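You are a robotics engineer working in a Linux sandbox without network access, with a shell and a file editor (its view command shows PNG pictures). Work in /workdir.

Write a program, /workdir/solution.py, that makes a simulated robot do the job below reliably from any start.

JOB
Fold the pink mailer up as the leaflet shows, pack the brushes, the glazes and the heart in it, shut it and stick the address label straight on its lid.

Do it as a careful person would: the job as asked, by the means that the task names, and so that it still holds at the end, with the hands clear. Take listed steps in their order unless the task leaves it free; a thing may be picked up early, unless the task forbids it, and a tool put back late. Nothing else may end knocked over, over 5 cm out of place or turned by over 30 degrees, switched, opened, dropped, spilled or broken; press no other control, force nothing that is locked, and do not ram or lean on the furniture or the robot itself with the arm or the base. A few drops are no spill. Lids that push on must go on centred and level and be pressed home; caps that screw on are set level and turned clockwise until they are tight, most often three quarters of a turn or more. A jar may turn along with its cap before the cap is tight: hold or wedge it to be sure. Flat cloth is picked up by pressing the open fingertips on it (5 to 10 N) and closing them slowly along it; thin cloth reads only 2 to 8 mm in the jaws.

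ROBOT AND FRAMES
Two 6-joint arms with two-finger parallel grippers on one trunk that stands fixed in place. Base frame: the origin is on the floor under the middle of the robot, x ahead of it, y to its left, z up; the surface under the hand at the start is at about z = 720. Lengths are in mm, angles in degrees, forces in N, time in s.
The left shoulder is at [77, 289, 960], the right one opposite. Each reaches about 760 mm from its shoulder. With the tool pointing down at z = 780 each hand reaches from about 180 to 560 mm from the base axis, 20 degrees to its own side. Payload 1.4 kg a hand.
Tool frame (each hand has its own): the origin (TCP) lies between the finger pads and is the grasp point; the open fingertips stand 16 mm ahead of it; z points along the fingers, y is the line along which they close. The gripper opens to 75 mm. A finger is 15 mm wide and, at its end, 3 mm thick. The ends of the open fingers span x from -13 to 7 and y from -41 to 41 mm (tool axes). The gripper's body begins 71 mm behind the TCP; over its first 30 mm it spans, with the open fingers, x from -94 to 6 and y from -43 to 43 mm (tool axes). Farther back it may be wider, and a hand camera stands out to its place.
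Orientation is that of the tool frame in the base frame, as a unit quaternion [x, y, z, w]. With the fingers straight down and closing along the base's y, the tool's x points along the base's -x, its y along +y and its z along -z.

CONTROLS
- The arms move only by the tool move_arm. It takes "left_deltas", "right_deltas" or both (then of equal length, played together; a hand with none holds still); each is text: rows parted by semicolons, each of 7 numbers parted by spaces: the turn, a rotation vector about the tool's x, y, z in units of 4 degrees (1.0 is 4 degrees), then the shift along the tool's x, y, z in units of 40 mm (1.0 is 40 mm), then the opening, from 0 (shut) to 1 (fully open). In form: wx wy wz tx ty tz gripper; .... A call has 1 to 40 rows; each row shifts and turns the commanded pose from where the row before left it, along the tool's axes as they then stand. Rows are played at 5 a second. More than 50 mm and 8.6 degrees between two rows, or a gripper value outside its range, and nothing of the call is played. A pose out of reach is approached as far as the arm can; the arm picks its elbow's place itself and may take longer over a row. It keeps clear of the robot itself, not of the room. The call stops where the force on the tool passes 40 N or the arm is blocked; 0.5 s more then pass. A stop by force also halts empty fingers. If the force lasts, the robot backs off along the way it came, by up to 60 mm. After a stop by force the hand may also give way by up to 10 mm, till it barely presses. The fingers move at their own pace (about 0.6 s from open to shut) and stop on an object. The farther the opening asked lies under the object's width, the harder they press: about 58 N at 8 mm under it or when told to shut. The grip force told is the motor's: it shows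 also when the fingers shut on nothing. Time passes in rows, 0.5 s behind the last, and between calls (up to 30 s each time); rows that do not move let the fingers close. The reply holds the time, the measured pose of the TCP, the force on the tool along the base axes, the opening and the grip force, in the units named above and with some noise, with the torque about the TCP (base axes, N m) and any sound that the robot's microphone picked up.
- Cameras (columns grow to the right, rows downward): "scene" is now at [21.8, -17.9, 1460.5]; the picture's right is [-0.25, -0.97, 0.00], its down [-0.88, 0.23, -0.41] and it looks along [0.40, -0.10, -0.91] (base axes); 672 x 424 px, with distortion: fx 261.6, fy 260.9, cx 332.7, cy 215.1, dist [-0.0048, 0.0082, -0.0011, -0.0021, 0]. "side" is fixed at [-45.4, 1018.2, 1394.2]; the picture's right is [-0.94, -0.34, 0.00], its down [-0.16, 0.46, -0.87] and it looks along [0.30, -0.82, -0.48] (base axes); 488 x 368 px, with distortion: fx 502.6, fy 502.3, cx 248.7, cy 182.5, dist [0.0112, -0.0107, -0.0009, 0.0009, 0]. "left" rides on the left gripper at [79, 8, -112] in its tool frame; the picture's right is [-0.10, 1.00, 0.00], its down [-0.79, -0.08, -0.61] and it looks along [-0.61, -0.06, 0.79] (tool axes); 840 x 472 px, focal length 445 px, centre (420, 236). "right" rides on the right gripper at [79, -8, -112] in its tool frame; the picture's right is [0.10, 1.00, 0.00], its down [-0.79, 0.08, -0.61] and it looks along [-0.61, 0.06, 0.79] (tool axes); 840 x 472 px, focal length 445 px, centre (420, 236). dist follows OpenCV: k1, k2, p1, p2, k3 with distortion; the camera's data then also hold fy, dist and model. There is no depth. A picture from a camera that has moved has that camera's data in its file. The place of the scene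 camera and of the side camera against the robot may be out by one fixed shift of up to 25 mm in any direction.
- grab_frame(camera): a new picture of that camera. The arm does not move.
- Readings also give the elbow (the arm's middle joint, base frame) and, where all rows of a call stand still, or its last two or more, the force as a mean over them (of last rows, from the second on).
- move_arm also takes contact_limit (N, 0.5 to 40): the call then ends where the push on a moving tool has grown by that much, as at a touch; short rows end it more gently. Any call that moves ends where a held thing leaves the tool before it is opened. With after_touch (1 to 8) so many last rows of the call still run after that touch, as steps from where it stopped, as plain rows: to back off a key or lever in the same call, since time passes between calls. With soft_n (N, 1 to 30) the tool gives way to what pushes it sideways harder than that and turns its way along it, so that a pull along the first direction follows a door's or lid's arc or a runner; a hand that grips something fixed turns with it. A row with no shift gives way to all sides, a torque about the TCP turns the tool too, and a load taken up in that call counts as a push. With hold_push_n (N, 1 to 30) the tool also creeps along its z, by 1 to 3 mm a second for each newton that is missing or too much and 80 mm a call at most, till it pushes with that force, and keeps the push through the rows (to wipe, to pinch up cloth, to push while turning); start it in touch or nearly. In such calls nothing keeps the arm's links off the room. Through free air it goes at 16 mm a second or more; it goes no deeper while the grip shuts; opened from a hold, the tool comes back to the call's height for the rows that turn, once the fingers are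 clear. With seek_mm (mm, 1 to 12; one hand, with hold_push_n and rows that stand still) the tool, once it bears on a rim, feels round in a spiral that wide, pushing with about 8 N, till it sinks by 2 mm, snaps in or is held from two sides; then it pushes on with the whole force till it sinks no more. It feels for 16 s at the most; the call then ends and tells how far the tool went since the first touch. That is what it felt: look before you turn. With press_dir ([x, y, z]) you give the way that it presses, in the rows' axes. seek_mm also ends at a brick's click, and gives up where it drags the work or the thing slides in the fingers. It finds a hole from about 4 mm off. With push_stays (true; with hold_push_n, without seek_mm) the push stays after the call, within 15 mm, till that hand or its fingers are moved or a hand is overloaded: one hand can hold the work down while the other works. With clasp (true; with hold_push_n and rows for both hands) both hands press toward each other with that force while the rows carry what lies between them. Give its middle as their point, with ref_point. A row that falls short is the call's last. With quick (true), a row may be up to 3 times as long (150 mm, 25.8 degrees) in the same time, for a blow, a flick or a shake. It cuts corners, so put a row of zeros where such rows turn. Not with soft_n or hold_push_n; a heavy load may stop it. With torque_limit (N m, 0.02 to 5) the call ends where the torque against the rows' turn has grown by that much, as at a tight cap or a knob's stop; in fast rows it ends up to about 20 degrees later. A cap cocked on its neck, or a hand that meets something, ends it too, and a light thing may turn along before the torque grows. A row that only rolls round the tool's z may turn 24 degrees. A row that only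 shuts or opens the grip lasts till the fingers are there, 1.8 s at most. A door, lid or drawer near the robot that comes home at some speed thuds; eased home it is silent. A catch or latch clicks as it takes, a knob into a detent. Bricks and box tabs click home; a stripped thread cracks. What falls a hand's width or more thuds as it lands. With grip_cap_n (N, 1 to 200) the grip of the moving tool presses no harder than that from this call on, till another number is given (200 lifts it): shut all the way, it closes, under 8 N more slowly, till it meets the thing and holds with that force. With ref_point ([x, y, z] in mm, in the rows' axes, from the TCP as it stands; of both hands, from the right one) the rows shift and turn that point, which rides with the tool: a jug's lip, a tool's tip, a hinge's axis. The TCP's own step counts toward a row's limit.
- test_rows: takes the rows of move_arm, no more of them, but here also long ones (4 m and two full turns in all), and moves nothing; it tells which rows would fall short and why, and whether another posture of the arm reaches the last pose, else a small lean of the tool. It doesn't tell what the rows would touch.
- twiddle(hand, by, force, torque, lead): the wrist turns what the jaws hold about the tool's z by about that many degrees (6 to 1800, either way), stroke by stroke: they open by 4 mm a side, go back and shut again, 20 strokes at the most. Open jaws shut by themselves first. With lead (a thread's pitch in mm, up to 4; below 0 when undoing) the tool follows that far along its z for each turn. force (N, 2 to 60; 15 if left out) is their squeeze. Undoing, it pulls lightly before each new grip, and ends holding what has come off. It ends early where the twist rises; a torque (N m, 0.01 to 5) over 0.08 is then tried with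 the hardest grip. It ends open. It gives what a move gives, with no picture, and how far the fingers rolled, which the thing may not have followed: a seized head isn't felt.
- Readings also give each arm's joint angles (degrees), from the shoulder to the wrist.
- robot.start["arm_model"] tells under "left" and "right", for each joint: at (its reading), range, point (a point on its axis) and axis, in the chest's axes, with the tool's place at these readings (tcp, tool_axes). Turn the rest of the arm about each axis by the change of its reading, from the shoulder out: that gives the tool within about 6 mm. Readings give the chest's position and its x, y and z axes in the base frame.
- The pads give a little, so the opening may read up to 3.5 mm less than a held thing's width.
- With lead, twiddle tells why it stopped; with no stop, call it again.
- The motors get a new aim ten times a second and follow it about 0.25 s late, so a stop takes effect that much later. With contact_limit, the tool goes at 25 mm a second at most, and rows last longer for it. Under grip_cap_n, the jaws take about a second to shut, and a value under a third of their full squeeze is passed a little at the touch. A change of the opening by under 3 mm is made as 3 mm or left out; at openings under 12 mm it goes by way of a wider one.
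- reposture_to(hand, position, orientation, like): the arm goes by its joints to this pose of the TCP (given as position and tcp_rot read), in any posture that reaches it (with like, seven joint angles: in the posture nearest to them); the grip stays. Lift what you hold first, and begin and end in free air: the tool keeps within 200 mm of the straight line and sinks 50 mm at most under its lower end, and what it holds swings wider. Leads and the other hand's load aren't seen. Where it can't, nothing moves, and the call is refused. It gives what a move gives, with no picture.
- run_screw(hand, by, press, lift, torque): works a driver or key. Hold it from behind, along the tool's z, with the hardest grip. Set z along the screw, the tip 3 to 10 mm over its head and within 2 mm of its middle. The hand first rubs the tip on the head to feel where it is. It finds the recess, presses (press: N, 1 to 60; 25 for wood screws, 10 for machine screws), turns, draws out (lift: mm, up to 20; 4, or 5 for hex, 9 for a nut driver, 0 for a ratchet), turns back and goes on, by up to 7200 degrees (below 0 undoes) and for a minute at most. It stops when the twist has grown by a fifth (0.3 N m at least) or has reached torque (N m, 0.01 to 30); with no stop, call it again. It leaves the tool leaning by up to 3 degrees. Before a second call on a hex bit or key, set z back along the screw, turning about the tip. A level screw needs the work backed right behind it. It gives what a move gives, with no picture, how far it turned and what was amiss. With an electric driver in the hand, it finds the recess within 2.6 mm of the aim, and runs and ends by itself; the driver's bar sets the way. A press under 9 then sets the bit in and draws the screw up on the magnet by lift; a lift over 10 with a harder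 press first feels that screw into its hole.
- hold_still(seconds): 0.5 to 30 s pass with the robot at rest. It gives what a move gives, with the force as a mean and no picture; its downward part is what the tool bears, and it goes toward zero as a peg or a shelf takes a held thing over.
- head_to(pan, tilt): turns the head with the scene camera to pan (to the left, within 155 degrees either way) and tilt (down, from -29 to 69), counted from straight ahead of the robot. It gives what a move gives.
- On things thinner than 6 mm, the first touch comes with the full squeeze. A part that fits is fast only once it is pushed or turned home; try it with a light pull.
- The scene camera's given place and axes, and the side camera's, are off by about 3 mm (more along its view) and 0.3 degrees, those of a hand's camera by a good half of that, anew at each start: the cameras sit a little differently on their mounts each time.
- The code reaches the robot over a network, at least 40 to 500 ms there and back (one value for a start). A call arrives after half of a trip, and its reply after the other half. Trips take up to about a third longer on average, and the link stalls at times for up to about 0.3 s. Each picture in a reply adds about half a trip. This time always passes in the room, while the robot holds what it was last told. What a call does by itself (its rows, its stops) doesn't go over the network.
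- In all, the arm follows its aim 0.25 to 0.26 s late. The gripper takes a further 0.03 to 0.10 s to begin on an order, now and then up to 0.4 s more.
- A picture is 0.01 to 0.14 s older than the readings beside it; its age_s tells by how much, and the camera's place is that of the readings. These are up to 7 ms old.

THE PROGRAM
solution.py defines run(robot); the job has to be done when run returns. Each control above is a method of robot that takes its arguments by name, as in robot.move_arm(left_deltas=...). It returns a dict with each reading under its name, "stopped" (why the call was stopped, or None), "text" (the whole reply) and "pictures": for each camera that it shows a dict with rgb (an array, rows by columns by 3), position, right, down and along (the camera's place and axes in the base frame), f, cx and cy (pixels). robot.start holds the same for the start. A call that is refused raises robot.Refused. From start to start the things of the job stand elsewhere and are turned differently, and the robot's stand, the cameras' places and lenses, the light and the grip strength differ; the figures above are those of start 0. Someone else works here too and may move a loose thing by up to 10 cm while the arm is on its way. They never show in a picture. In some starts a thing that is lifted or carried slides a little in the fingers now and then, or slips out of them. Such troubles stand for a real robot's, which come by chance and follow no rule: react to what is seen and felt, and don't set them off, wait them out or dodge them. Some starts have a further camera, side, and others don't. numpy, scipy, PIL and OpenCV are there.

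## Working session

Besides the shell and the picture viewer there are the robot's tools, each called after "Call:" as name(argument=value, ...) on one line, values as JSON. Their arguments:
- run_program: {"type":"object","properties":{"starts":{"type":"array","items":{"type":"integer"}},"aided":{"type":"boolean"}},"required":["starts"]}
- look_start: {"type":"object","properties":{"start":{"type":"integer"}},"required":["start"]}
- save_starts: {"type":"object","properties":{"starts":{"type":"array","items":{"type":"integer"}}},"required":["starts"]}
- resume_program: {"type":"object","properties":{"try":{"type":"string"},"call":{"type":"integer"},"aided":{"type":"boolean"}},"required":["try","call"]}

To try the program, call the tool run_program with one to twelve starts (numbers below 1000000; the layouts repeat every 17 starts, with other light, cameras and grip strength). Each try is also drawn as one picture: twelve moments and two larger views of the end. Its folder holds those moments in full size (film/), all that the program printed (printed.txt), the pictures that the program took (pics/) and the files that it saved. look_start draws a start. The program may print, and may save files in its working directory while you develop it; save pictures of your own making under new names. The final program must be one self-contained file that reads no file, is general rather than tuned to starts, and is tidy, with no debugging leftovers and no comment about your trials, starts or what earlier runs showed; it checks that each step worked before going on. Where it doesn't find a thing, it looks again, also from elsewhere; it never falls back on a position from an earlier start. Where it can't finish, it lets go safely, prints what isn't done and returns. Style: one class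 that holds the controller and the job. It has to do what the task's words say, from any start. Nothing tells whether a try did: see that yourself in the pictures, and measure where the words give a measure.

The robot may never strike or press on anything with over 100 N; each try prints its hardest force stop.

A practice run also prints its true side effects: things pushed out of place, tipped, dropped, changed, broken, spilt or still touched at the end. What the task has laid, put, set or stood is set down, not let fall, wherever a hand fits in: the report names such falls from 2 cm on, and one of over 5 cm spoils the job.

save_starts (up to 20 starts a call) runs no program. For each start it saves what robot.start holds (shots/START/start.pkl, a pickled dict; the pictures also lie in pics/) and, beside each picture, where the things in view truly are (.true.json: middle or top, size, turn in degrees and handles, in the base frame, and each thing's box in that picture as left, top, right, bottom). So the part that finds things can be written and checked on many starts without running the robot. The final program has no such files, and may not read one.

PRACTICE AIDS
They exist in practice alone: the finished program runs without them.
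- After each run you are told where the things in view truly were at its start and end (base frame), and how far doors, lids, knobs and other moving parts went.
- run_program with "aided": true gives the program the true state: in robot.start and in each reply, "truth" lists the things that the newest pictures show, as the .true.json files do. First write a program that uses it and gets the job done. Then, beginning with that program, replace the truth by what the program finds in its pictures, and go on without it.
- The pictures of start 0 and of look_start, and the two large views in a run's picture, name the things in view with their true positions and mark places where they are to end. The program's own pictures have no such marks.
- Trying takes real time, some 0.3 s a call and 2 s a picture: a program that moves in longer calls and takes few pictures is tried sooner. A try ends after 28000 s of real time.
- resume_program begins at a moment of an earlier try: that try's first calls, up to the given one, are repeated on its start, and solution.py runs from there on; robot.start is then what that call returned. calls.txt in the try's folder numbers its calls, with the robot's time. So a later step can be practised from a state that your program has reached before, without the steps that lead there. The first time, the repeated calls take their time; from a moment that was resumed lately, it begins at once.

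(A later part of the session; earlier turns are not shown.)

View /tmp/m.png

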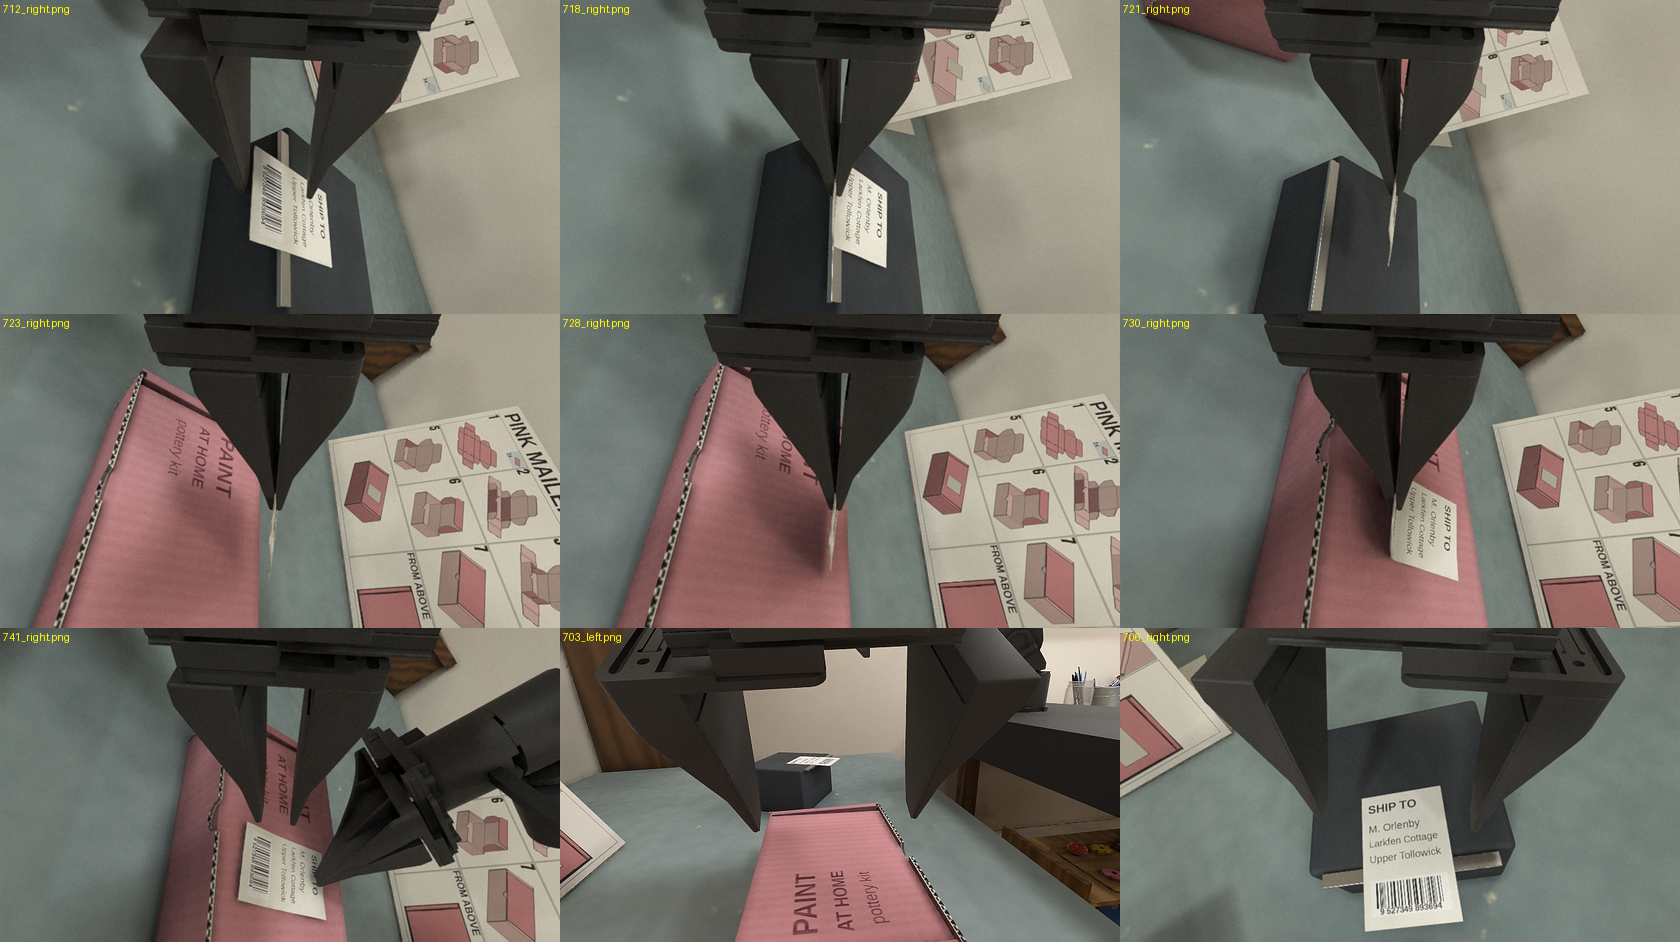

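```bash
cd /workdir && wc -l dev/c*.py && cat dev/c8_label.py
```

```text
   319 dev/c0_head.py
   128 dev/c1_arm.py
   321 dev/c2_see.py
   111 dev/c3_move.py
   302 dev/c4_plan.py
   561 dev/c5_fold.py
   105 dev/c6_lid.py
   112 dev/c7_pack.py
   140 dev/c8_label.py
    97 dev/c9_job.py
  2196 total

    # ------------------------------------------------------------ the label
    # Its frame: origin in the middle of its face, Y from the barcode end, which overhangs the feeder, to the other one.

    @staticmethod
    def on_label(T, tip, heading, pitch, flip, opening=0.0):
        """The pose with the lower fingertip at a place in the label's frame, pointing along the label and down."""
        R = rz(heading) @ rx(-90 - pitch)
        return T @ pose(tip + R @ [0, -opening / 2, 0], R @ rz(180 * (flip > 0))) @ pose([-1.5, 0, -TIP])

    def spot_label(self, hand):
        """Measures where the label lies on its feeder, with a hand's camera."""
        for reach, far in ((25, (130, 170, 260)), (130, (220, 280, 330)), (130, (150, 200, 330))):
            point = self.places['label'][:3, 3]
            way = (point - self.arms[hand].base) * [1, 1, 0]
            cam = self.look(hand, point, 0.25 * unit(way) - [0, 0, 1], far)
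            score, T = self.locate(cam, 'label', self.places['label'], reach, 12 if reach < 100 else 48, DARK)
            self.note('label', '%.2f' % score, difference(T, self.places['label'])[[0, 1, 5]])
            if score > 0.65:
                self.keep('label', T)
                self.keep('feeder', T)
                if reach < 100 or far[1] < 250:
                    return
        raise Failed('the label is not to be seen')

    def scoop_plan(self, hand, heading, pitch, flip):
        """The lower finger goes under the label's free end and bends it up; then the upper one closes on it."""
        def reach(angle):
            return rz(heading) @ rx(-90 - angle)[:, 2]

        grip, wide = np.array([0, -27.0, 0]), np.interp(pitch, (35, 70), (30, 56))
        under = grip - 11 * reach(0) + 11 * reach(pitch)
        tips = [(under - 45 * reach(pitch), wide), (under - 6 * reach(0), wide), (under, wide), (grip, wide), (grip, 0)]
        return [(self.on_label(self.places['label'], tip, heading, pitch, flip, gap), gap) for tip, gap in tips]

    def lay_plan(self, heading, pitch, flip):
        """The far end of the label comes down first; then the rest is rolled down toward the fingers."""
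        place, poses = self.box() @ LABEL, []
        for chord, lift in ((pitch + 3, 25), (pitch + 3, 6), (pitch, 0), (0.7 * pitch, 0), (0.4 * pitch, 0), (9, 0)):
            length = 66 * (1 - np.radians(pitch - chord) ** 2 / 10)
            tip = np.array([0, 38, lift]) + rx(-chord) @ [0, -length, 0]
            poses.append(self.on_label(place, tip, heading, pitch, flip))
        away = [pose(place[:3, :3] @ rz(heading) @ [0, -back, back / 5]) @ poses[-1] for back in (14, 35)]
        return [*poses, *away, pose([0, 0, 30]) @ away[-1]]

    def label_plan(self, hand):
        """How one hand takes the label and lays it, and how the other one pins its far end."""
        def plan(heading, flip, steep, pitch):
            return [T for T, _ in self.scoop_plan(hand, heading, steep, flip)] + self.lay_plan(heading, pitch, flip)

        stages = [dict(opening=45)] + [dict(opening=gap, touch='card', ignore=['label']) for gap in (45, 45, 45, 0)]
        stages += [dict(opening=10, touch='card')] * 9
        ranges = [(-25, 0, 25), (-1, 0, 1), (30, 35, 75), (36, 40, 64)]
        heading, flip, steep, pitch = self.choose(hand, plan, ranges, stages, jumps=(0, 1, 2, 3, *range(5, 13)))
        place = self.box() @ LABEL

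        def pin(twist, forward, leftward):
            T = self.standing(place[:3, :3] @ tilted(forward, leftward, twist), apply(place, [0, 26, 0]))
            return [pose([0, 0, 30]) @ T, T]

        ranges = [(-180, 90, 180), (-45, -SIDE[hand] * 25, 45), (-45, -10, 30)]
        values = self.choose(OTHER[hand], pin, ranges, [dict(opening=0, touch='card')] * 2,
                             avoid=self.occupied(hand, self.lay_plan(heading, pitch, flip)[5::3], 14))
        self.note('label plan', [heading, flip, steep, pitch], values)
        return heading, flip, steep, pitch, SimpleNamespace(hand=OTHER[hand], path=pin(*values), opening=0, force=8)

    def take_label(self, hand, heading, flip, steep):
        """Pinches the overhanging end of the label and lifts it off the feeder."""
        path = self.scoop_plan(hand, heading, steep, flip)
        self.go(hand, *path[0])
        for k, (T, gap) in enumerate(path[1:]):
            self.move(hand, T, opening=gap, ramp=True, step=3, grip_cap_n=200)
            if k == 0:
                self.settle(hand)
            self.lab('scoop %d' % k, hand)
        self.move(hand)
        self.move(hand, pose([0, 0, 70]) @ T, step=4)
        self.lab('lifted', hand)
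        del self.things['label']
        self.arms[hand].cargo = np.array([(x, 0, z, 8) for x in (-18, 18) for z in (35, 55, 75)], float)

    def lay_label(self, hand, heading, flip, pitch, holder):
        """Lays the label on the lid, and draws the finger off its glue while the other hand pins it."""
        self.go(hand, self.lay_plan(heading, pitch, flip)[0])
        self.arms[hand].cargo = np.zeros((0, 4))
        self.loosen(1, 0.4)
        if not self.track(self.shot(hand)):
            raise Failed('the mailer is not where it was')
        path = self.lay_plan(heading, pitch, flip)
        self.move(hand, path[1], step=6)
        self.settle(hand)
        self.lab('near', hand)
        self.move(hand, *path[2:6], step=4)
        self.lab('down', hand)
        self.hold(holder)
        self.move(hand, opening=14)
        self.move(hand, *path[6:8], step=3, firm=False)
        self.move(hand, path[8], step=10, firm=False)
        self.lab('off', hand)
        self.rest(hand)
        self.let_go(holder.hand)

    def press_label(self, hand):
        """Dabs the label down all over with the open fingertips."""
        place = self.box() @ LABEL

        def plan(twist, forward, leftward):
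            R = place[:3, :3] @ rz(90 if twist > 0 else -90) @ ry(forward) @ DOWN
            return [self.standing(R, apply(place, [0, y, 0])) for y in np.linspace(30, -30, 6)]

        path = plan(*self.choose(hand, plan, [(-1, 0, 1), (-40, 0, 40), (0, 0, 0)], [dict(opening=26, touch='card')] * 6))
        self.go(hand, pose([0, 0, 25]) @ path[0], 26)
        for T in path:
            self.move(hand, pose([0, 0, 6]) @ T, step=8)
            self.move(hand, T, push=[0, 0, -8], step=3)
            self.move(hand, pose([0, 0, 6]) @ T, push=[0, 0, 0], step=3)
        self.let_go(hand)

    def label_error(self, hand):
        """By how many mm and degrees the label is off its place on the lid, or None if it is not seen there."""
        place = self.box() @ LABEL
        cam = self.look(hand, apply(self.box(), [0, 0, 66]), place[:3, :3] @ [-0.3 * SIDE[hand], 0.1, -1], (180, 220, 300))
        self.loosen(2, 1)
        self.track(cam)
        self.rest(hand)
        score, T = self.locate(cam, 'label', self.box() @ LABEL, 45, 30, PINK)
        error = difference(T, self.box() @ LABEL)
        self.note('label on lid', '%.2f' % score, error[[0, 1, 5]])
        return (np.hypot(*error[:2]), abs(error[5])) if score > 0.6 else None

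    def stick_label(self, hand):
        self.label_plan(hand)
        yield
        self.spot_label(hand)
        self.planned = self.box()
        heading, flip, steep, pitch, holder = self.label_plan(hand)
        self.take_label(hand, heading, flip, steep)
        self.lay_label(hand, heading, flip, pitch, holder)
        self.press_label(hand)
        self.labelled = self.label_error(hand)
```

```bash
cd /workdir && cat dev/c9_job.py && cat dev/c4_plan.py
```

```text
    # ------------------------------------------------------------ the job

    def recover(self, *creases):
        """Takes both hands away and sees how the mailer and these creases stand."""
        for hand in sorted(HANDS, key=lambda hand: hand == self.carrier):
            self.withdraw(hand)
        self.loosen(10, 5)
        self.watch(*creases)

    def until_done(self, what, todo, make_step, wish, creases=(), tries=6):
        """Repeats a step until `todo` no longer names any hands that it is left to."""
        for _ in range(tries):
            if not todo():
                break
            try:
                self.perform(make_step, todo(), wish)
            except Failed as trouble:
                self.note('TROUBLE', what, trouble, where(trouble))
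                self.recover(*creases)
            self.say('STEP ' + what)
        if todo():
            raise Failed(what + ' did not work')
        self.mark(what.replace(' ', '_'))

    def bend(self, panel, least, make_step, wish):
        """Repeats a step until a panel in the middle, or the two of its kind, stay bent by this much."""
        creases = {hand: panel if panel in PANELS else f'{hand} {panel}' for hand in HANDS}
        self.until_done(f'bending the {panel} by {least} degrees',
                        lambda: [hand for hand in HANDS if self.angles()[creases[hand]] < least],
                        make_step, wish, sorted(set(creases.values())))

    def unrolled(self):
        return [hand for hand in HANDS if self.angles()[hand + ' outer'] < 80]

    def fold_walls(self):
        """Rolls both side walls; one hand holds the mailer while the other one works."""
        for _ in range(6):
            todo = self.unrolled()
            if not todo:
                break
            try:
                self.perform(self.roll, todo, 'first wall' if len(todo) == 2 else 'second wall')
            except Failed as trouble:
                self.note('TROUBLE walls', trouble, where(trouble))
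                self.recover(*['back'] * (len(todo) == 2), *[f'{hand} {part}' for hand in todo for part in ('outer', 'inner')])
            self.say('STEP roll')
            self.mark('wall%d' % len(self.unrolled()))
        self.recover()
        if self.unrolled():
            raise Failed('rolling the side walls did not work')
        self.mark('tray')

    def fold(self):
        self.bend('back ear', 80, self.fold_back_ear, 'ear')
        self.bend('front', 38, self.raise_front, 'front')
        self.bend('front', 66, self.overfold_front, 'front')
        self.bend('front ear', 80, self.fold_front_ear, 'ear')
        self.bend('inner', 9, self.lift_inner_wall, 'side')
        self.fold_walls()
        self.bend('wing', 74, self.fold_wing, 'lid')
        self.bend('flap', 68, self.fold_flap, 'lid')

    def fill(self):
        for name in GOODS:
            self.until_done('packing the ' + name,
                            lambda: [] if self.packed(name) else ['left' if self.places[name][1, 3] > -60 else 'right'],
                            lambda hand: self.pack(hand, name), 'lid')
            del self.things[name]
        self.rest(*HANDS)

    def shut(self):
        self.bend('lid', 80, self.shut_lid, 'lid')

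    def label(self):
        self.until_done('sticking the label on', lambda: [] if self.labelled else ['right'], self.stick_label, 'lid', tries=3)
        if self.labelled[0] > 10 or self.labelled[1] > 5:
            print('The label is stuck %.0f mm and %.0f degrees off its place.' % self.labelled)

    def work(self):
        steps = [('find the things', self.survey), ('fold the mailer', self.fold), ('pack the goods', self.fill),
                 ('shut the lid', self.shut), ('stick the label on', self.label)]
        try:
            while steps:
                steps[0][1]()
                steps.pop(0)
        except (Failed, self.robot.Refused) as trouble:
            print(f'Stopped: {trouble}. Not done:', ', '.join(name for name, _ in steps))
            for hand in HANDS:
                with suppress(Failed, self.robot.Refused):
                    self.withdraw(hand)
        else:
            print('The mailer is folded, packed, shut and labelled.')


def run(robot):
    Packer(robot).work()

    # ------------------------------------------------------------ planning

    def balls(self, hand, q, opening):
        """Centres and radii of balls that cover a hand and its forearm, and their z in the tool's frame."""
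        T, p, axes = self.chain(hand, q)
        shape = np.vstack([hand_shape(opening), self.arms[hand].cargo])
        centres = shape[:, :3] @ np.swapaxes(T[..., :3, :3], -1, -2) + T[..., None, :3, 3]
        motor = p[..., 4, :] - 40 * SIDE[hand] * axes[..., 4, :]
        arm = [p[..., 4, :], motor, *np.linspace(p[..., 3, :], p[..., 2, :], 6)]
        return (np.concatenate([centres, np.stack(arm, -2)], -2), np.r_[shape[:, 3], 36, 34, 42, 38, 38, 40, 44, 50],
                np.r_[shape[:, 2], np.full(len(arm), -200)])

    def true_joints(self, hand, T):
        """The joint angles that an arm without errors would need for true poses, and the margin left."""
        errors = self.x[ERRORS[hand]]
        base, more = self.flaws(hand, errors, np.array([0, -5, -1, -0.5, 0, 0]))
        q, margin = self.solve(hand, inverse(base) @ T)
        limits = self.arms[hand].limits + more[:, None]
        return q, np.minimum(margin + 3, np.minimum(q - limits[:, 0], limits[:, 1] - q).min(-1))

    def occupied(self, hand, poses, opening):
        """Balls (x, y, z, radius) that cover a hand at true poses."""
        centres, radii, _ = self.balls(hand, self.true_joints(hand, np.array(poses))[0], opening)
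        centres = apply(self.flaws(hand, self.x[ERRORS[hand]], np.zeros(6))[0], centres)
        return np.concatenate([np.c_[c, radii] for c in centres])

    def clearance(self, hand, q, opening, folds=None, touch=False, ignore=(), avoid=None):
        """How freely a hand stands at these joint angles: 0 is in touch, 1 and more is ample room.

        With `touch` the fingertips may touch the mailer ('card') or the table too ('all').
        `avoid` holds the balls of the other arm.
        """
        centres, radii, z = self.balls(hand, q, opening)
        centres = apply(self.flaws(hand, self.x[ERRORS[hand]], np.zeros(6))[0], centres)
        wanted = np.clip(2 + 0.11 * (TIP - z), 2 if touch else 5, 14)
        gap = centres[..., 2] - TABLE
        box = (folds or {}).get('box', self.box())
        for name, T in panel_poses({**self.angles(), **(folds or {})}).items():
            if name not in ignore:
                HULLS[name].T = box @ T
                gap = np.minimum(gap, distance(HULLS[name], centres))
        if touch:
            gap[..., z > 5] = 99 if touch == 'all' else centres[..., z > 5, 2] - TABLE
        for name, solid in {**self.things, 'plate': PLATE}.items():
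            if name not in ignore and distance(solid, centres[:, 0]).min() < 550 - 250 * (name in GOODS):
                gap = np.minimum(gap, distance(solid, centres))
        if avoid is None:
            other = OTHER[hand]
            avoid = self.occupied(other, [self.arms[other].goal], self.arms[other].grip * 75)
        near = np.flatnonzero(((avoid[:, :3] + avoid[:, 3:] + 95 > centres.min((0, 1)))
                               & (avoid[:, :3] - avoid[:, 3:] - 95 < centres.max((0, 1)))).all(1))
        for part in np.array_split(near, 1 + len(near) // 100) if len(near) else ():
            apart = cdist(centres.reshape(-1, 3), avoid[part, :3]) - avoid[part, 3]
            gap = np.minimum(gap, apart.min(1).reshape(gap.shape) - 28)
        return ((gap - radii) / wanted).min(-1)

    def choose(self, hand, plan, ranges, stages, merit=None, avoid=None, jumps=None):
        """The values for which a plan's poses are in reach and have the most room.

        `plan` turns values into one pose for each stage. A range is (lowest, preferred, highest).
        A stage holds the arguments of `clearance`. `merit` rates values on the same scale as room.
        """
        low, liked, high = np.array(ranges, float).T
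        span = np.maximum(high - low, 1e-6)
        values = low + span * self.random.random((100 * len(low), len(low)))
        values[0] = liked
        kept = []
        for spread in np.geomspace(0.2, 0.015, 2 * len(low)):
            q, margin = self.true_joints(hand, np.array([plan(*v) for v in values]))
            jump = np.abs(np.diff(q, axis=1))[:, jumps or slice(None)].max((1, 2), initial=0)
            room = np.minimum(margin.min(1) / 8, (100 - jump) / 8)
            if merit:
                room = np.minimum(room, [merit(*v) for v in values])
            worth = np.argsort(-room)[:150]
            room[np.setdiff1d(np.arange(len(room)), worth)] = -99
            for k, stage in enumerate(stages):
                room[worth] = np.minimum(room[worth], self.clearance(hand, q[worth, k], avoid=avoid, **stage))
            score = np.minimum(room, 1 + 0.03 * np.minimum(room, 3)) - 0.8 * (((values - liked) / span) ** 2).sum(1)
            kept = sorted(kept + list(zip(score, room, values.tolist())), reverse=True)[:5]
            values = np.array([v for _, _, v in kept]).repeat(12, 0)
            values = np.clip(values + spread * span * self.random.normal(size=values.shape), low, high)
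        self.chosen(hand, plan, stages, avoid, *kept[0][1:])
        if kept[0][1] < self.least:
            raise Failed(f'there is no room for the {hand} hand')
        self.room = min(self.room, kept[0][1])
        return kept[0][2]

    def go(self, hand, T, opening=None):
        """Takes a hand to a true pose by a way that is clear."""
        arm = self.arms[hand]
        self.realign(hand)
        openings = {arm.grip * 75, arm.grip * 75 if opening is None else opening}
        ends = self.true_joints(hand, np.array([arm.goal, T]))[0]

        def steps(poses):
            qs, margins = self.true_joints(hand, np.array(poses))
            way = [qs[:1]]
            for a, b in zip(qs, qs[1:]):
                way.append(np.linspace(a, b, 2 + int(np.abs((b - a) * [1, 1, 1, 0.6, 0.5, 0.3]).max() / 1.5))[1:])
            return np.concatenate(way), margins[1:-1].min(initial=99)

        def room(qs):
            return np.min([self.clearance(hand, qs, o) for o in openings], 0)

        def routes():
            yield []
            for lift in (40, 90, 160):
                up = pose([0, 0, lift])
                yield from ([up @ T], [up @ arm.goal], [up @ arm.goal, up @ T])
            back = pose([0, 0, -50])
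            for via in ([], [self.rest_pose(hand)]):
                yield from (via + [T @ back], [arm.goal @ back] + via, [arm.goal @ back] + via + [T @ back])
            for _ in range(120):
                a, b = (nudge(np.r_[self.random.normal(0, 45, 3), self.random.normal(0, 8, 3)]) for _ in 'ab')
                up = pose([0, 0, self.random.uniform(0, 120)])
                yield [up @ arm.goal @ a, up @ T @ b]

        enough, best = min(0.9, room(ends).min() - 0.1), (-99, None)
        for via in routes():
            qs, margin = steps([arm.goal, *via, T])
            if margin > 4:
                best = max(best, (room(qs).min(), qs), key=lambda found: found[0])
                if best[0] >= enough:
                    break
        if best[0] < min(0.1, enough):
            raise Failed(f'there is no clear way for the {hand} hand')
        base = self.flaws(hand, self.x[ERRORS[hand]], np.zeros(6))[0]
        goals = base @ self.chain(hand, best[1][2:-1:2])[0]
        arm.goal, arm.trim = T, arm.trim * 0.5
        self.drive({hand: [self.joints_for(hand, G)[0] for G in (*goals, T)]},
                   None if opening is None else {hand: opening / 75})
        self.realign(hand)

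    @staticmethod
    def rest_pose(hand):
        return pose([290, -SIDE[hand] * 470, 985], DOWN)

    def rest(self, *hands):
        for hand in hands:
            if np.abs(difference(self.arms[hand].goal, self.rest_pose(hand))).max() > 20:
                self.go(hand, self.rest_pose(hand))

    def look(self, hand, point, way, far=(120, 160, 280), slack=25):
        """A picture of a point by a hand's camera, taken about along a direction."""
        heading, lean = np.degrees(np.arctan2(way[1], way[0])), np.degrees(np.arctan2(np.hypot(*way[:2]), -way[2]))

        def plan(heading, lean, roll, far):
            return [pose(point, rz(heading) @ tilted(lean, 0, 0) @ rz(roll)) @ pose([0, 0, -far], ry(25)) @ pose([-79, 0, 112])]

        ranges = [heading + np.array([-slack, 0, slack]), lean + np.array([-slack, 0, slack]), (-180, 0, 180), far]
        self.go(hand, plan(*self.choose(hand, plan, ranges, [dict(opening=75)]))[0], 75)
        return self.shot(hand)

    def refit(self, cam, creases):
        """Fits the estimate to a picture, after checking the angles of these creases. Returns whether it fits."""
        self.loosen(3, 1.5)
        x, P = self.x.copy(), self.P.copy()
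        found = self.track(cam) or (cam.name == 'scene' and self.search_mailer(cam, 45) and self.track(cam))
        for _ in range(3):
            if not sum(self.gauge(cam, name) for name in creases):
                break
            gauged = {name: self.angles()[name] for name in creases}
            self.x[BOX.stop:], self.P = x[BOX.stop:], P.copy()
            self.x[BOX] = self.x[BOX] if cam.name == 'scene' else x[BOX]
            self.loosen(5, 2)
            self.expect(gauged, 6)
            found = self.track(cam)
        return found

    def watch(self, *creases):
        """Finds the mailer anew from the head, and checks the angles of these creases."""
        for pan in (0, 15, -15):
            if pan:
                self.take(self.robot.head_to(pan=pan, tilt=62))
            cam = self.shot('scene')
            if self.refit(cam, creases):
                self.say('watched')
                return cam
        raise Failed('the mailer is not to be seen')

    def survey(self):
        """Finds the blank, measures the errors of both arms against it, and finds the other things."""
        self.play({hand: [self.rest_pose(hand)] for hand in HANDS}, step=40, swing=7)
        self.take(self.robot.head_to(pan=0, tilt=62))
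        self.x[BOX] = 400, 0, -90
        self.search_mailer(self.shot('scene'), 180)
        self.loosen(25, 2)
        self.watch()
        for hand in HANDS:
            for swing, lean, roll, back in ((0, 15, 0, 170), (-25, 35, 50, 180), (25, 35, -50, 180), (0, 5, 0, 130)):
                centre = apply(self.box(), [0, 30, 0])
                heading = np.degrees(np.arctan2(*(centre - self.arms[hand].base)[1::-1]))

                def plan(lean, back):
                    return [pose(centre, rz(heading + swing) @ tilted(lean, 0, 0) @ rz(roll)) @ pose([0, 0, -back])]

                values = self.choose(hand, plan, [(0, lean, 65), (120, back, 300)], [dict(opening=75)])
                self.go(hand, plan(*values)[0], 75)
                if not self.track(self.shot(hand)):
                    self.rest(hand)
                    self.watch()
            self.rest(hand)
        for pan in (0, 20, -20):
            self.take(self.robot.head_to(pan=pan, tilt=62))
            if self.find_things(self.watch()):
                return
        raise Failed('the goods, the label or the leaflet are not to be seen')

    # ------------------------------------------------------------ giving each step a place
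    # A step is a generator: it plans, yields, and then acts. So it can be planned for any place of the mailer.

    def rehearse(self, step, place, least):
        """Plans a step as if the mailer stood at a place. Returns the room in it, or -9 if that is under `least`."""
        here, goals = self.x[BOX].copy(), {hand: arm.goal for hand, arm in self.arms.items()}
        motion, self.x[BOX], self.room, self.least = self.box(place) @ inverse(self.box()), place, 9.0, least
        try:
            if self.carrier:
                arm = self.arms[self.carrier]
                arm.goal = motion @ arm.goal
                if np.abs(place - here).max() > 0:
                    self.choose(self.carrier, lambda _: [arm.goal], [(0, 0, 0)], [dict(opening=CARD, ignore=PANELS)])
            next(step)
            return self.room
        except Failed:
            return -9.0
        finally:
            self.x[BOX], self.least = here, 0.1
            for hand, arm in self.arms.items():
                arm.goal = goals[hand]

    def free_places(self, hands, wish):
        """Places to which the mailer can be slid, each with a hand; the most promising ones come first."""
        liked, scales, spots = WISHES[wish]
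        here, poses = self.x[BOX].copy(), panel_poses(self.angles())
        rim = np.concatenate([apply(poses[name], RIMS[name][0][::3]) for name in PANELS])
        solids = [solid for name, solid in self.things.items() if name != 'label']

        def gap(place):
            T = self.box(place)
            return min(apply(T, [(-98, -59, 0), (98, -59, 0)])[:, 0].min() - self.edge + 8,
                       *[distance(solid, apply(T, rim)).min() for solid in solids])

        found = []
        for place in self.random.uniform((320, -260, -140), (500, 120, -45), (5000, 3)):
            for hand in hands:
                cost = (((place - liked) / scales) ** 2).sum() + (((place - here) / (300, 300, 90)) ** 2).sum()
                points = apply(self.box(place), [(SIDE[hand] * X, Y, 70) for X, Y, _, _ in spots])
                short = np.maximum([spot[2] for spot in spots] - points[:, 0], 0)
                shoulders = [self.arms[hand if spot[0] > 0 else OTHER[hand]].base for spot in spots]
                far = np.linalg.norm((points - shoulders)[:, :2], axis=1) - [spot[3] for spot in spots]
                tight = 70 - np.min([distance(solid, points) for solid in solids], 0)
                cost += (short ** 2 + np.maximum(far, 0) ** 2 + np.maximum(tight, 0) ** 2).sum() / 15 ** 2
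                if wish == 'front':
                    cost += max(self.edge + 12 - apply(self.box(place), [SIDE[hand] * 55, -130, 0])[0], 0) ** 2 / 9
                found.append((cost, hand, place))
        given, narrowest = [], min(gap(here) - 1, 4)
        for _, hand, place in sorted(found, key=lambda entry: entry[0]):
            if (all(hand != h or np.abs((place - p) / (22, 40, 8)).max() > 1 for h, p in given) and gap(place) > 9
                    and all(gap(between) > narrowest for between in np.linspace(here, place, 7)[1:-1])):
                given.append((hand, place))
                yield hand, place

    def perform(self, make_step, hands, wish, enough=0.65):
        """Does a step with one of these hands, after sliding the mailer to a better place if it is cramped."""
        here, best = self.x[BOX].copy(), SimpleNamespace(room=0.1, step=None)
        elsewhere = self.free_places(hands, wish) if self.handles() else ()
        for k, (hand, place) in enumerate(chain([(hand, here) for hand in hands], islice(elsewhere, 12))):
            step, least = make_step(hand), best.room + 0.1 * (best.step is not None)
            room, drag = self.rehearse(step, place, least), None
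            if room > 0 and place is not here:
                drag = next((d for d in (self.drag(place, *handle) for handle in self.handles())
                             if self.rehearse(d, here, 0.4) > 0), None)
            self.note('rehearsed', wish, hand, place, '%.2f' % room, drag is not None)
            if room > 0 and (drag or place is here):
                best = SimpleNamespace(room=room, step=step, hand=hand, place=place, drag=drag)
            if best.room >= enough - 0.04 * max(k - 4, 0):
                break
        if best.step is None:
            raise Failed('there is no place on the table that leaves room for the hands')
        if best.drag:
            self.planned = self.box()
            next(best.drag, None)
            if np.abs((self.x[BOX] - best.place) / (12, 12, 5)).max() > 1:
                raise Failed('the mailer did not follow')
        self.planned = self.box(best.place)
        next(best.step, None)
        return best.hand

    def shifted(self, path):
        """Planned poses, carried over to where the mailer is now."""
        return [self.box() @ inverse(self.planned) @ T for T in path]

    def approach(self, hand, path, opening):
        """Goes to the first pose of a planned path, and corrects the path by what the hand's camera sees there."""
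        self.go(hand, self.shifted(path)[0], opening)
        self.loosen(1, 0.4)
        shift = slice(ERRORS[hand].start + 6, ERRORS[hand].start + 8)
        self.P[shift, shift] += 0.5 * np.eye(2)
        if not self.track(self.shot(hand)):
            raise Failed('the mailer is not where it was')
        return self.shifted(path)
```

```bash
cd /workdir && cat dev/c0_head.py
```

```text
"""Fold a roll-end mailer, pack it, shut it and label it, with two soft arms and their cameras."""
import re
from contextlib import suppress
from itertools import chain, islice
from types import SimpleNamespace

import cv2
import numpy as np
from scipy.ndimage import map_coordinates
from scipy.spatial.distance import cdist
from scipy.spatial.transform import Rotation

HANDS = ('left', 'right')
OTHER = {'left': 'right', 'right': 'left'}
SIDE = {'left': -1, 'right': 1}     # sign of the mailer's X on each hand's side
TABLE = 720.0                       # height of the table top
CARD = 2.5                          # thickness of the card
TIP = 16.0                          # the fingertips stand this far ahead of the TCP
PINCH = 56.0                        # the opening with which the fingers come down over a standing panel
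DOWN = np.diag([-1.0, 1.0, -1.0])   # tool pointing down, camera toward the robot
STIFFNESS = np.array([80, 80, 80, 10, 10, 10.0])            # of the joints, N m a radian
FRICTION = np.array([0.2, 0.6, 0.48, 0.25, 0.2, 0.22])      # degrees by which the joints trail
# A finger from its tip backward: z, the x of its sloping back, its thickness. Its front is at x = 7.
FINGER = ((16, -4, 2), (8, -11, 3.5), (0, -18, 5), (-9, -27, 7), (-19, -38, 11), (-30, -50, 15),
          (-38, -72, 18), (-46, -95, 21), (-58, -95, 22))


class Failed(Exception):
    """A step of the job could not be done."""


# ---------------------------------------------------------------- geometry

def unit(v):
    v = np.asarray(v, float)
    return v / np.linalg.norm(v)


def turn(vector):
    """Rotation matrix of a rotation vector in degrees."""
    return cv2.Rodrigues(np.radians(np.asarray(vector, float)))[0]


def rx(a):
    return turn([a, 0, 0])


def ry(a):
    return turn([0, a, 0])


def rz(a):
    return turn([0, 0, a])


def rotvec(R):
    return np.degrees(Rotation.from_matrix(R).as_rotvec())


def pose(p=(0, 0, 0), R=np.eye(3)):
    T = np.eye(4)
    T[:3, :3], T[:3, 3] = R, p
    return T


def inverse(T):
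    return pose(-T[:3, :3].T @ T[:3, 3], T[:3, :3].T)


def about(point, R):
    """The motion that turns by R about a point."""
    return pose(point - R @ point, R)


def apply(T, points):
    return np.asarray(points, float) @ T[:3, :3].T + T[:3, 3]


def nudge(v):
    return pose(v[:3], turn(v[3:6]))


def difference(A, B):
    """Shift and turn that lead from pose B to pose A, along the outer axes."""
    return np.r_[A[:3, 3] - B[:3, 3], rotvec(A[:3, :3] @ B[:3, :3].T)]


def blend(A, B, share):
    d = difference(B, A) * share
    return pose(A[:3, 3] + d[:3], turn(d[3:]) @ A[:3, :3])


def between(A, B, step, swing):
    """Poses after A up to B, at most `step` mm and `swing` degrees apart."""
    d = difference(B, A)
    n = int(max(1, np.ceil(np.linalg.norm(d[:3]) / step), np.ceil(np.linalg.norm(d[3:]) / swing)))
    return [blend(A, B, i / n) for i in range(1, n + 1)]


def wrap(angle, period=360.0):
    return (angle + period / 2) % period - period / 2


def project(cam, T, points):
    """Pixels and depths of points, seen by a camera at pose T."""
    c = (points - T[:3, 3]) @ T[:3, :3]
    depth = np.maximum(c[..., 2], 1.0)
    x, y = c[..., 0] / depth, c[..., 1] / depth
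    if cam.dist is not None:
        k1, k2, p1, p2, k3 = cam.dist
        r2 = np.minimum(x * x + y * y, 4.0)
        k = 1 + r2 * (k1 + r2 * (k2 + r2 * k3))
        x, y = (x * k + 2 * p1 * x * y + p2 * (r2 + 2 * x * x),
                y * k + 2 * p2 * x * y + p1 * (r2 + 2 * y * y))
    return np.stack([cam.fx * x + cam.cx, cam.fy * y + cam.cy], -1), c[..., 2]


def sample(image, uv, outside=np.nan):
    return map_coordinates(image, [uv[..., 1], uv[..., 0]], order=1, cval=outside)


def prism(T, outline, low, high):
    """A convex, anticlockwise outline drawn out along the z of a frame."""
    corners = np.array(outline, float)
    edges = np.roll(corners, -1, 0) - corners
    normals = edges[:, ::-1] * [1, -1] / np.linalg.norm(edges, axis=1)[:, None]
    return SimpleNamespace(T=T, normals=normals, limits=(normals * corners).sum(1), low=low, high=high)


def oblong(length, width, y=0.0):
    return np.array([(1, -1), (1, 1), (-1, 1), (-1, -1)]) * [length / 2, width / 2] + [0, y]


def disc(radius, x=0.0):
    t = np.linspace(0, 2 * np.pi, 24, endpoint=False)
    return np.c_[x + radius * np.cos(t), radius * np.sin(t)]


def block(T, length, width, low, high):
    return prism(T, oblong(length, width), low, high)


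def distance(solid, points):
    p = (points - solid.T[:3, 3]) @ solid.T[:3, :3]
    across = (p[..., :2] @ solid.normals.T - solid.limits).max(-1)
    up = np.maximum(solid.low - p[..., 2], p[..., 2] - solid.high)
    return np.where((across > 0) & (up > 0), np.hypot(across, up), np.maximum(across, up))


PLATE = block(pose([-20, 0, 0]), 410, 1000, 785, 918)       # the slab that the arms stand on, with their margin


def tilted(forward, leftward, twist):
    """The tool pointing down, twisted about the vertical, its fingers then swung forward and to the left."""
    return turn([leftward, -forward, 0]) @ rz(twist) @ DOWN


def hand_shape(opening):
    """Balls (x, y, z, radius) that cover the hand, in the tool's frame."""
    balls = [(x, s * (opening / 2 + y), z, 0)
             for z, back, thick in FINGER for x in np.linspace(back, 7, 2 + int(-back / 24))
             for s in (-1, 1) for y in (0, thick)]
    balls += [(x, y, -62, 6) for x in (-89, -45, 0) for y in (-44, 44)]
    balls += [(x, y, -84, 15) for x in (-79, -44, -9) for y in (-28, 0, 28)]
    balls += [(-44, 0, -118, 34), (-44, 0, -142, 34), (10, 0, -122, 16), (45, 0, -125, 18), (76, 0, -122, 26)]
    return np.array(balls, float)


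SHUT_TIP = np.array([(x, s * np.interp(-z, -np.array(FINGER)[:, 0], np.array(FINGER)[:, 2]), z)
                     for z in np.arange(TIP, -46, -2) for s in (-1, 1)
                     for x in (7, np.interp(-z, -np.array(FINGER)[:, 0], np.array(FINGER)[:, 1]))])


# ---------------------------------------------------------------- the mailer
# Its frame: origin on the table under the middle of the floor, X to the right, Y toward the lid.

def make_panels():
    """Each panel: parent, a point on its crease, the crease's direction, outline in the flat blank."""
    def whole(half):
        return half + [(-x, y) for x, y in half[::-1]]

    panels = {
        'floor': (None, (0, 0), (1, 0), whole([(98.2, -59), (98.2, 59)])),
        'front': ('floor', (0, -59), (-1, 0),
                  whole([(4, -111.5), (9, -115.5), (11, -121.9), (95, -121.9), (95, -59)])),
        'back': ('floor', (0, 59), (1, 0), whole([(95, 59), (95, 122)])),
        'lid': ('back', (0, 122), (1, 0), whole([(87.7, 122), (87.7, 236.5)])),
        'flap': ('lid', (0, 236.5), (1, 0),
                 whole([(82.7, 236.5), (82.7, 273), (80, 283), (72, 291.3), (61, 294.2)])),
    }
    ear = [(95, 62), (146, 62), (150, 66), (150, 104), (124, 118.3), (95, 120)]
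    for hand, s in SIDE.items():
        for name, parent, x, outline in (
                ('front ear', 'front', 95, [(x, -y) for x, y in ear[::-1]]),
                ('back ear', 'back', 95, ear),
                ('outer', 'floor', 98.2, [(98.2, -60.5), (161.2, -60.5), (161.2, 60.5), (98.2, 60.5)]),
                ('top', hand + ' outer', 161.2,
                 [(161.2, -56.7), (168.2, -56.4), (168.2, 56.4), (161.2, 56.7)]),
                ('inner', hand + ' top', 168.2,
                 [(168.2, -56.4), (229.3, -53.5), (229.3, 53.5), (168.2, 56.4)]),
                ('wing', 'lid', 87.7, [(87.7, 124), (97, 126.3), (105, 130), (115, 138), (128.3, 152.7),
                                       (141.1, 174.5), (141.1, 212), (87.7, 230.5)])):
            panels[f'{hand} {name}'] = (parent, (s * x, 0), (0, -s), [(s * u, v) for u, v in outline][::s])
    return panels


def rim_points(outline, spacing=4.0):
    """Points along an anticlockwise outline, with their outward normals."""
    points, normals = [], []
    corners = np.array(outline, float)
    for a, b in zip(corners, np.roll(corners, -1, 0)):
        length = np.linalg.norm(b - a)
        d = (b - a) / length
        for t in np.linspace(2, length - 2, int(length / spacing)):
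            points.append([*(a + d * t), CARD / 2])
            normals.append([d[1], -d[0], 0])
    return np.array(points), np.array(normals)


PANELS = make_panels()
CREASES = [name for name in PANELS if name != 'floor']
WALL = {hand: [f'{hand} {part}' for part in ('outer', 'top', 'inner', 'front ear', 'back ear')] for hand in HANDS}
HULLS = {name: prism(None, cv2.convexHull(np.float32(panel[3]))[:, 0], 0, CARD) for name, panel in PANELS.items()}
SPANS = {'back': (0, 93), 'outer': (0, 90), 'inner': (0, 125), 'lid': (-58, 91)}     # the angles that creases may have
RIMS = {name: rim_points(panel[3]) for name, panel in PANELS.items()}


def crease_frame(name):
    """A frame on a panel's crease in the flat blank: x along the crease, y across the panel."""
    _, point, axis, _ = PANELS[name]
    return pose([*point, CARD / 2], rz(np.degrees(np.arctan2(axis[1], axis[0]))))


def spring(name, angle):
    """The torque in N mm with which a crease resists being bent this far for the first time."""
    length = np.ptp(apply(inverse(crease_frame(name)), [(*p, 0) for p in PANELS[name][3]])[:, 0])
    return 0.017 * length * (8.4 + 0.4 * angle)


def panel_poses(angles):
    """For each panel the motion that takes it from the flat blank to its place at these crease angles."""
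    poses = {'floor': np.eye(4)}
    for name in CREASES:
        parent, point, axis, _ = PANELS[name]
        R = turn(np.array([*axis, 0]) * angles.get(name, 0.0))
        poses[name] = poses[parent] @ about(np.array([*point, CARD / 2]), R)
    return poses


# The stages of rolling a side wall: the angles of its three creases, how far from its crease a finger bears on the
# inner wall, about how far the jaws are open, and the push across that wall and along it.
CURL = np.array([(0, 0, 0, 45, 0, 0.5, 2), (20, 8, 22, 45, 0, 1, 1), (42, 16, 26, 45, 40, 1, 0),
                 (65, 16, 32, 44, 70, 0.5, 0), (84, 18, 38, 42, 66, 0.3, 0), (84, 28, 62, 36, 52, 2, 0),
                 (86, 32, 90, 32, 38, 3, 0), (89, 35, 114, 30, 25, 2.5, 0), (90, 55, 123, 28, 10, 1, 0)])

# Where the mailer is best placed for a step: its x, y and turn, and how much each may differ. Then spots beside it (X toward
# the working hand, Y) with the least x that keeps that hand off the robot and the most distance from its shoulder.
WISHES = {
    'ear': ((400, -40, -90), (60, 110, 25), [(150, 90, 300, 500)]),
    'front': ((395, -40, -90), (50, 110, 30), [(40, -122, 262, 470)]),
    'side': ((400, -40, -90), (60, 110, 25), [(230, 0, 290, 470), (330, 0, 250, 999)]),
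    'first wall': ((400, -40, -90), (50, 110, 15), [(-95, 100, 452, 468), (95, -120, 256, 999), (330, 10, 250, 999)]),
    'second wall': ((410, -40, -90), (50, 110, 15), [(95, -120, 256, 999), (330, 10, 250, 999)]),
    'lid': ((412, -30, -91), (25, 70, 8), [(30, -130, 275, 999)]),
}

# The goods: their measures (the jaws close across the width), where along their length they are gripped, and in the
# tray their turn, the row in which they are set down and the row to which they are then nudged.
GOODS = {
    'brushes': SimpleNamespace(length=130, width=28, height=16, handle=0, yaw=0, row=10, end=43.5),
    'glazes': SimpleNamespace(length=112, width=26, height=18, handle=0, yaw=0, row=1, end=16.5),
    'heart': SimpleNamespace(length=49, width=54, height=17, handle=-10, yaw=90, row=-24, end=-24),
}
LABEL = pose([22, 2, 65.5])     # the label's place on the lid
VIEW = pose([30, 0, -70])   # from a grip back to where the hand's camera sees the whole thing between the fingers


# ---------------------------------------------------------------- how things look from above

WHITE, WOOD, DARK, GREEN, PINK = (205, 203, 190), (140, 103, 62), (48, 50, 52), (115, 128, 125), (195, 140, 143)


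def make_looks():
    """Each thing: the area that is compared, then its patches as outline, colour and the height of their sides."""
    t = np.linspace(0, 2 * np.pi, 60, endpoint=False)
    heart = 1.69 * np.c_[5 * np.cos(2 * t) - 13 * np.cos(t) + 2 * np.cos(3 * t) + np.cos(4 * t) - 2.54, 16 * np.sin(t) ** 3]
    pots = list(zip((-43, -14.3, 14.3, 43), ((165, 50, 42), (212, 175, 35), (62, 130, 65), (48, 88, 155))))
    label = [(oblong(50, 76), WHITE, 0), (oblong(37, 13, -22), (120, 120, 112), 0)]
    label += [(oblong(length, 4.5, y) + [length / 2 - 21, 0], (140, 138, 130), 0)
              for length, y in ((30, 29), (31, 16), (40, 7), (41, -2))]
    return {
        'brushes': [oblong(148, 46), (oblong(130, 28), (55, 92, 145), 16), (oblong(113, 9), (115, 135, 165), 0)],
        'glazes': [oblong(128, 42), *[(disc(13, x), WHITE, 18) for x, _ in pots], *[(disc(8.8, x), c, 0) for x, c in pots]],
        'heart': [disc(38, -2), (heart, WHITE, 17)],
        'board': [np.r_[oblong(210, 280)[[0, 1, 2, 3, 0]], oblong(140, 205)[[0, 1, 2, 3, 0]]], (oblong(170, 240), WOOD, 10)],
        'label': [oblong(62, 88), *label],
        'feeder': [oblong(160, 190, 30), (oblong(120, 110, 49), DARK, 75), *label],
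        'leaflet': [oblong(480, 44, -8), (oblong(420, 60, 30), WHITE, 0)],
    }


LOOKS = make_looks()
BOARD, FEEDER = 10.0, 75.0      # heights of the goods' board and of the label's feeder


# ---------------------------------------------------------------- what is estimated
# One Gaussian estimate holds the mailer's place and creases and the errors of the cameras and arms.

BOX = slice(0, 3)
FOLDS = slice(3, 3 + len(CREASES))
ERRORS = {'scene': slice(FOLDS.stop, FOLDS.stop + 6),
          'left': slice(FOLDS.stop + 6, FOLDS.stop + 26),
          'right': slice(FOLDS.stop + 26, FOLDS.stop + 46)}
STATES = ERRORS['right'].stop
SCENE_SPREAD = [12, 12, 15, 0.3, 0.3, 0.3]
# An arm's errors: six joint offsets, shift and tilt of its base, the camera's mount, sag of the wrist.
ARM_SPREAD = [0.7, 0.8, 0.6, 3, 2.5, 3, 9, 4, 2, 0.5, 0.6, 1.5, 1.5, 2.5, 0.2, 0.2, 0.2, 0.02, 0.2, 0.4]
SHOT_SPREAD = [0.4, 0.4, 0.4, 0.08, 0.08, 0.08]     # what differs from one picture to the next
```

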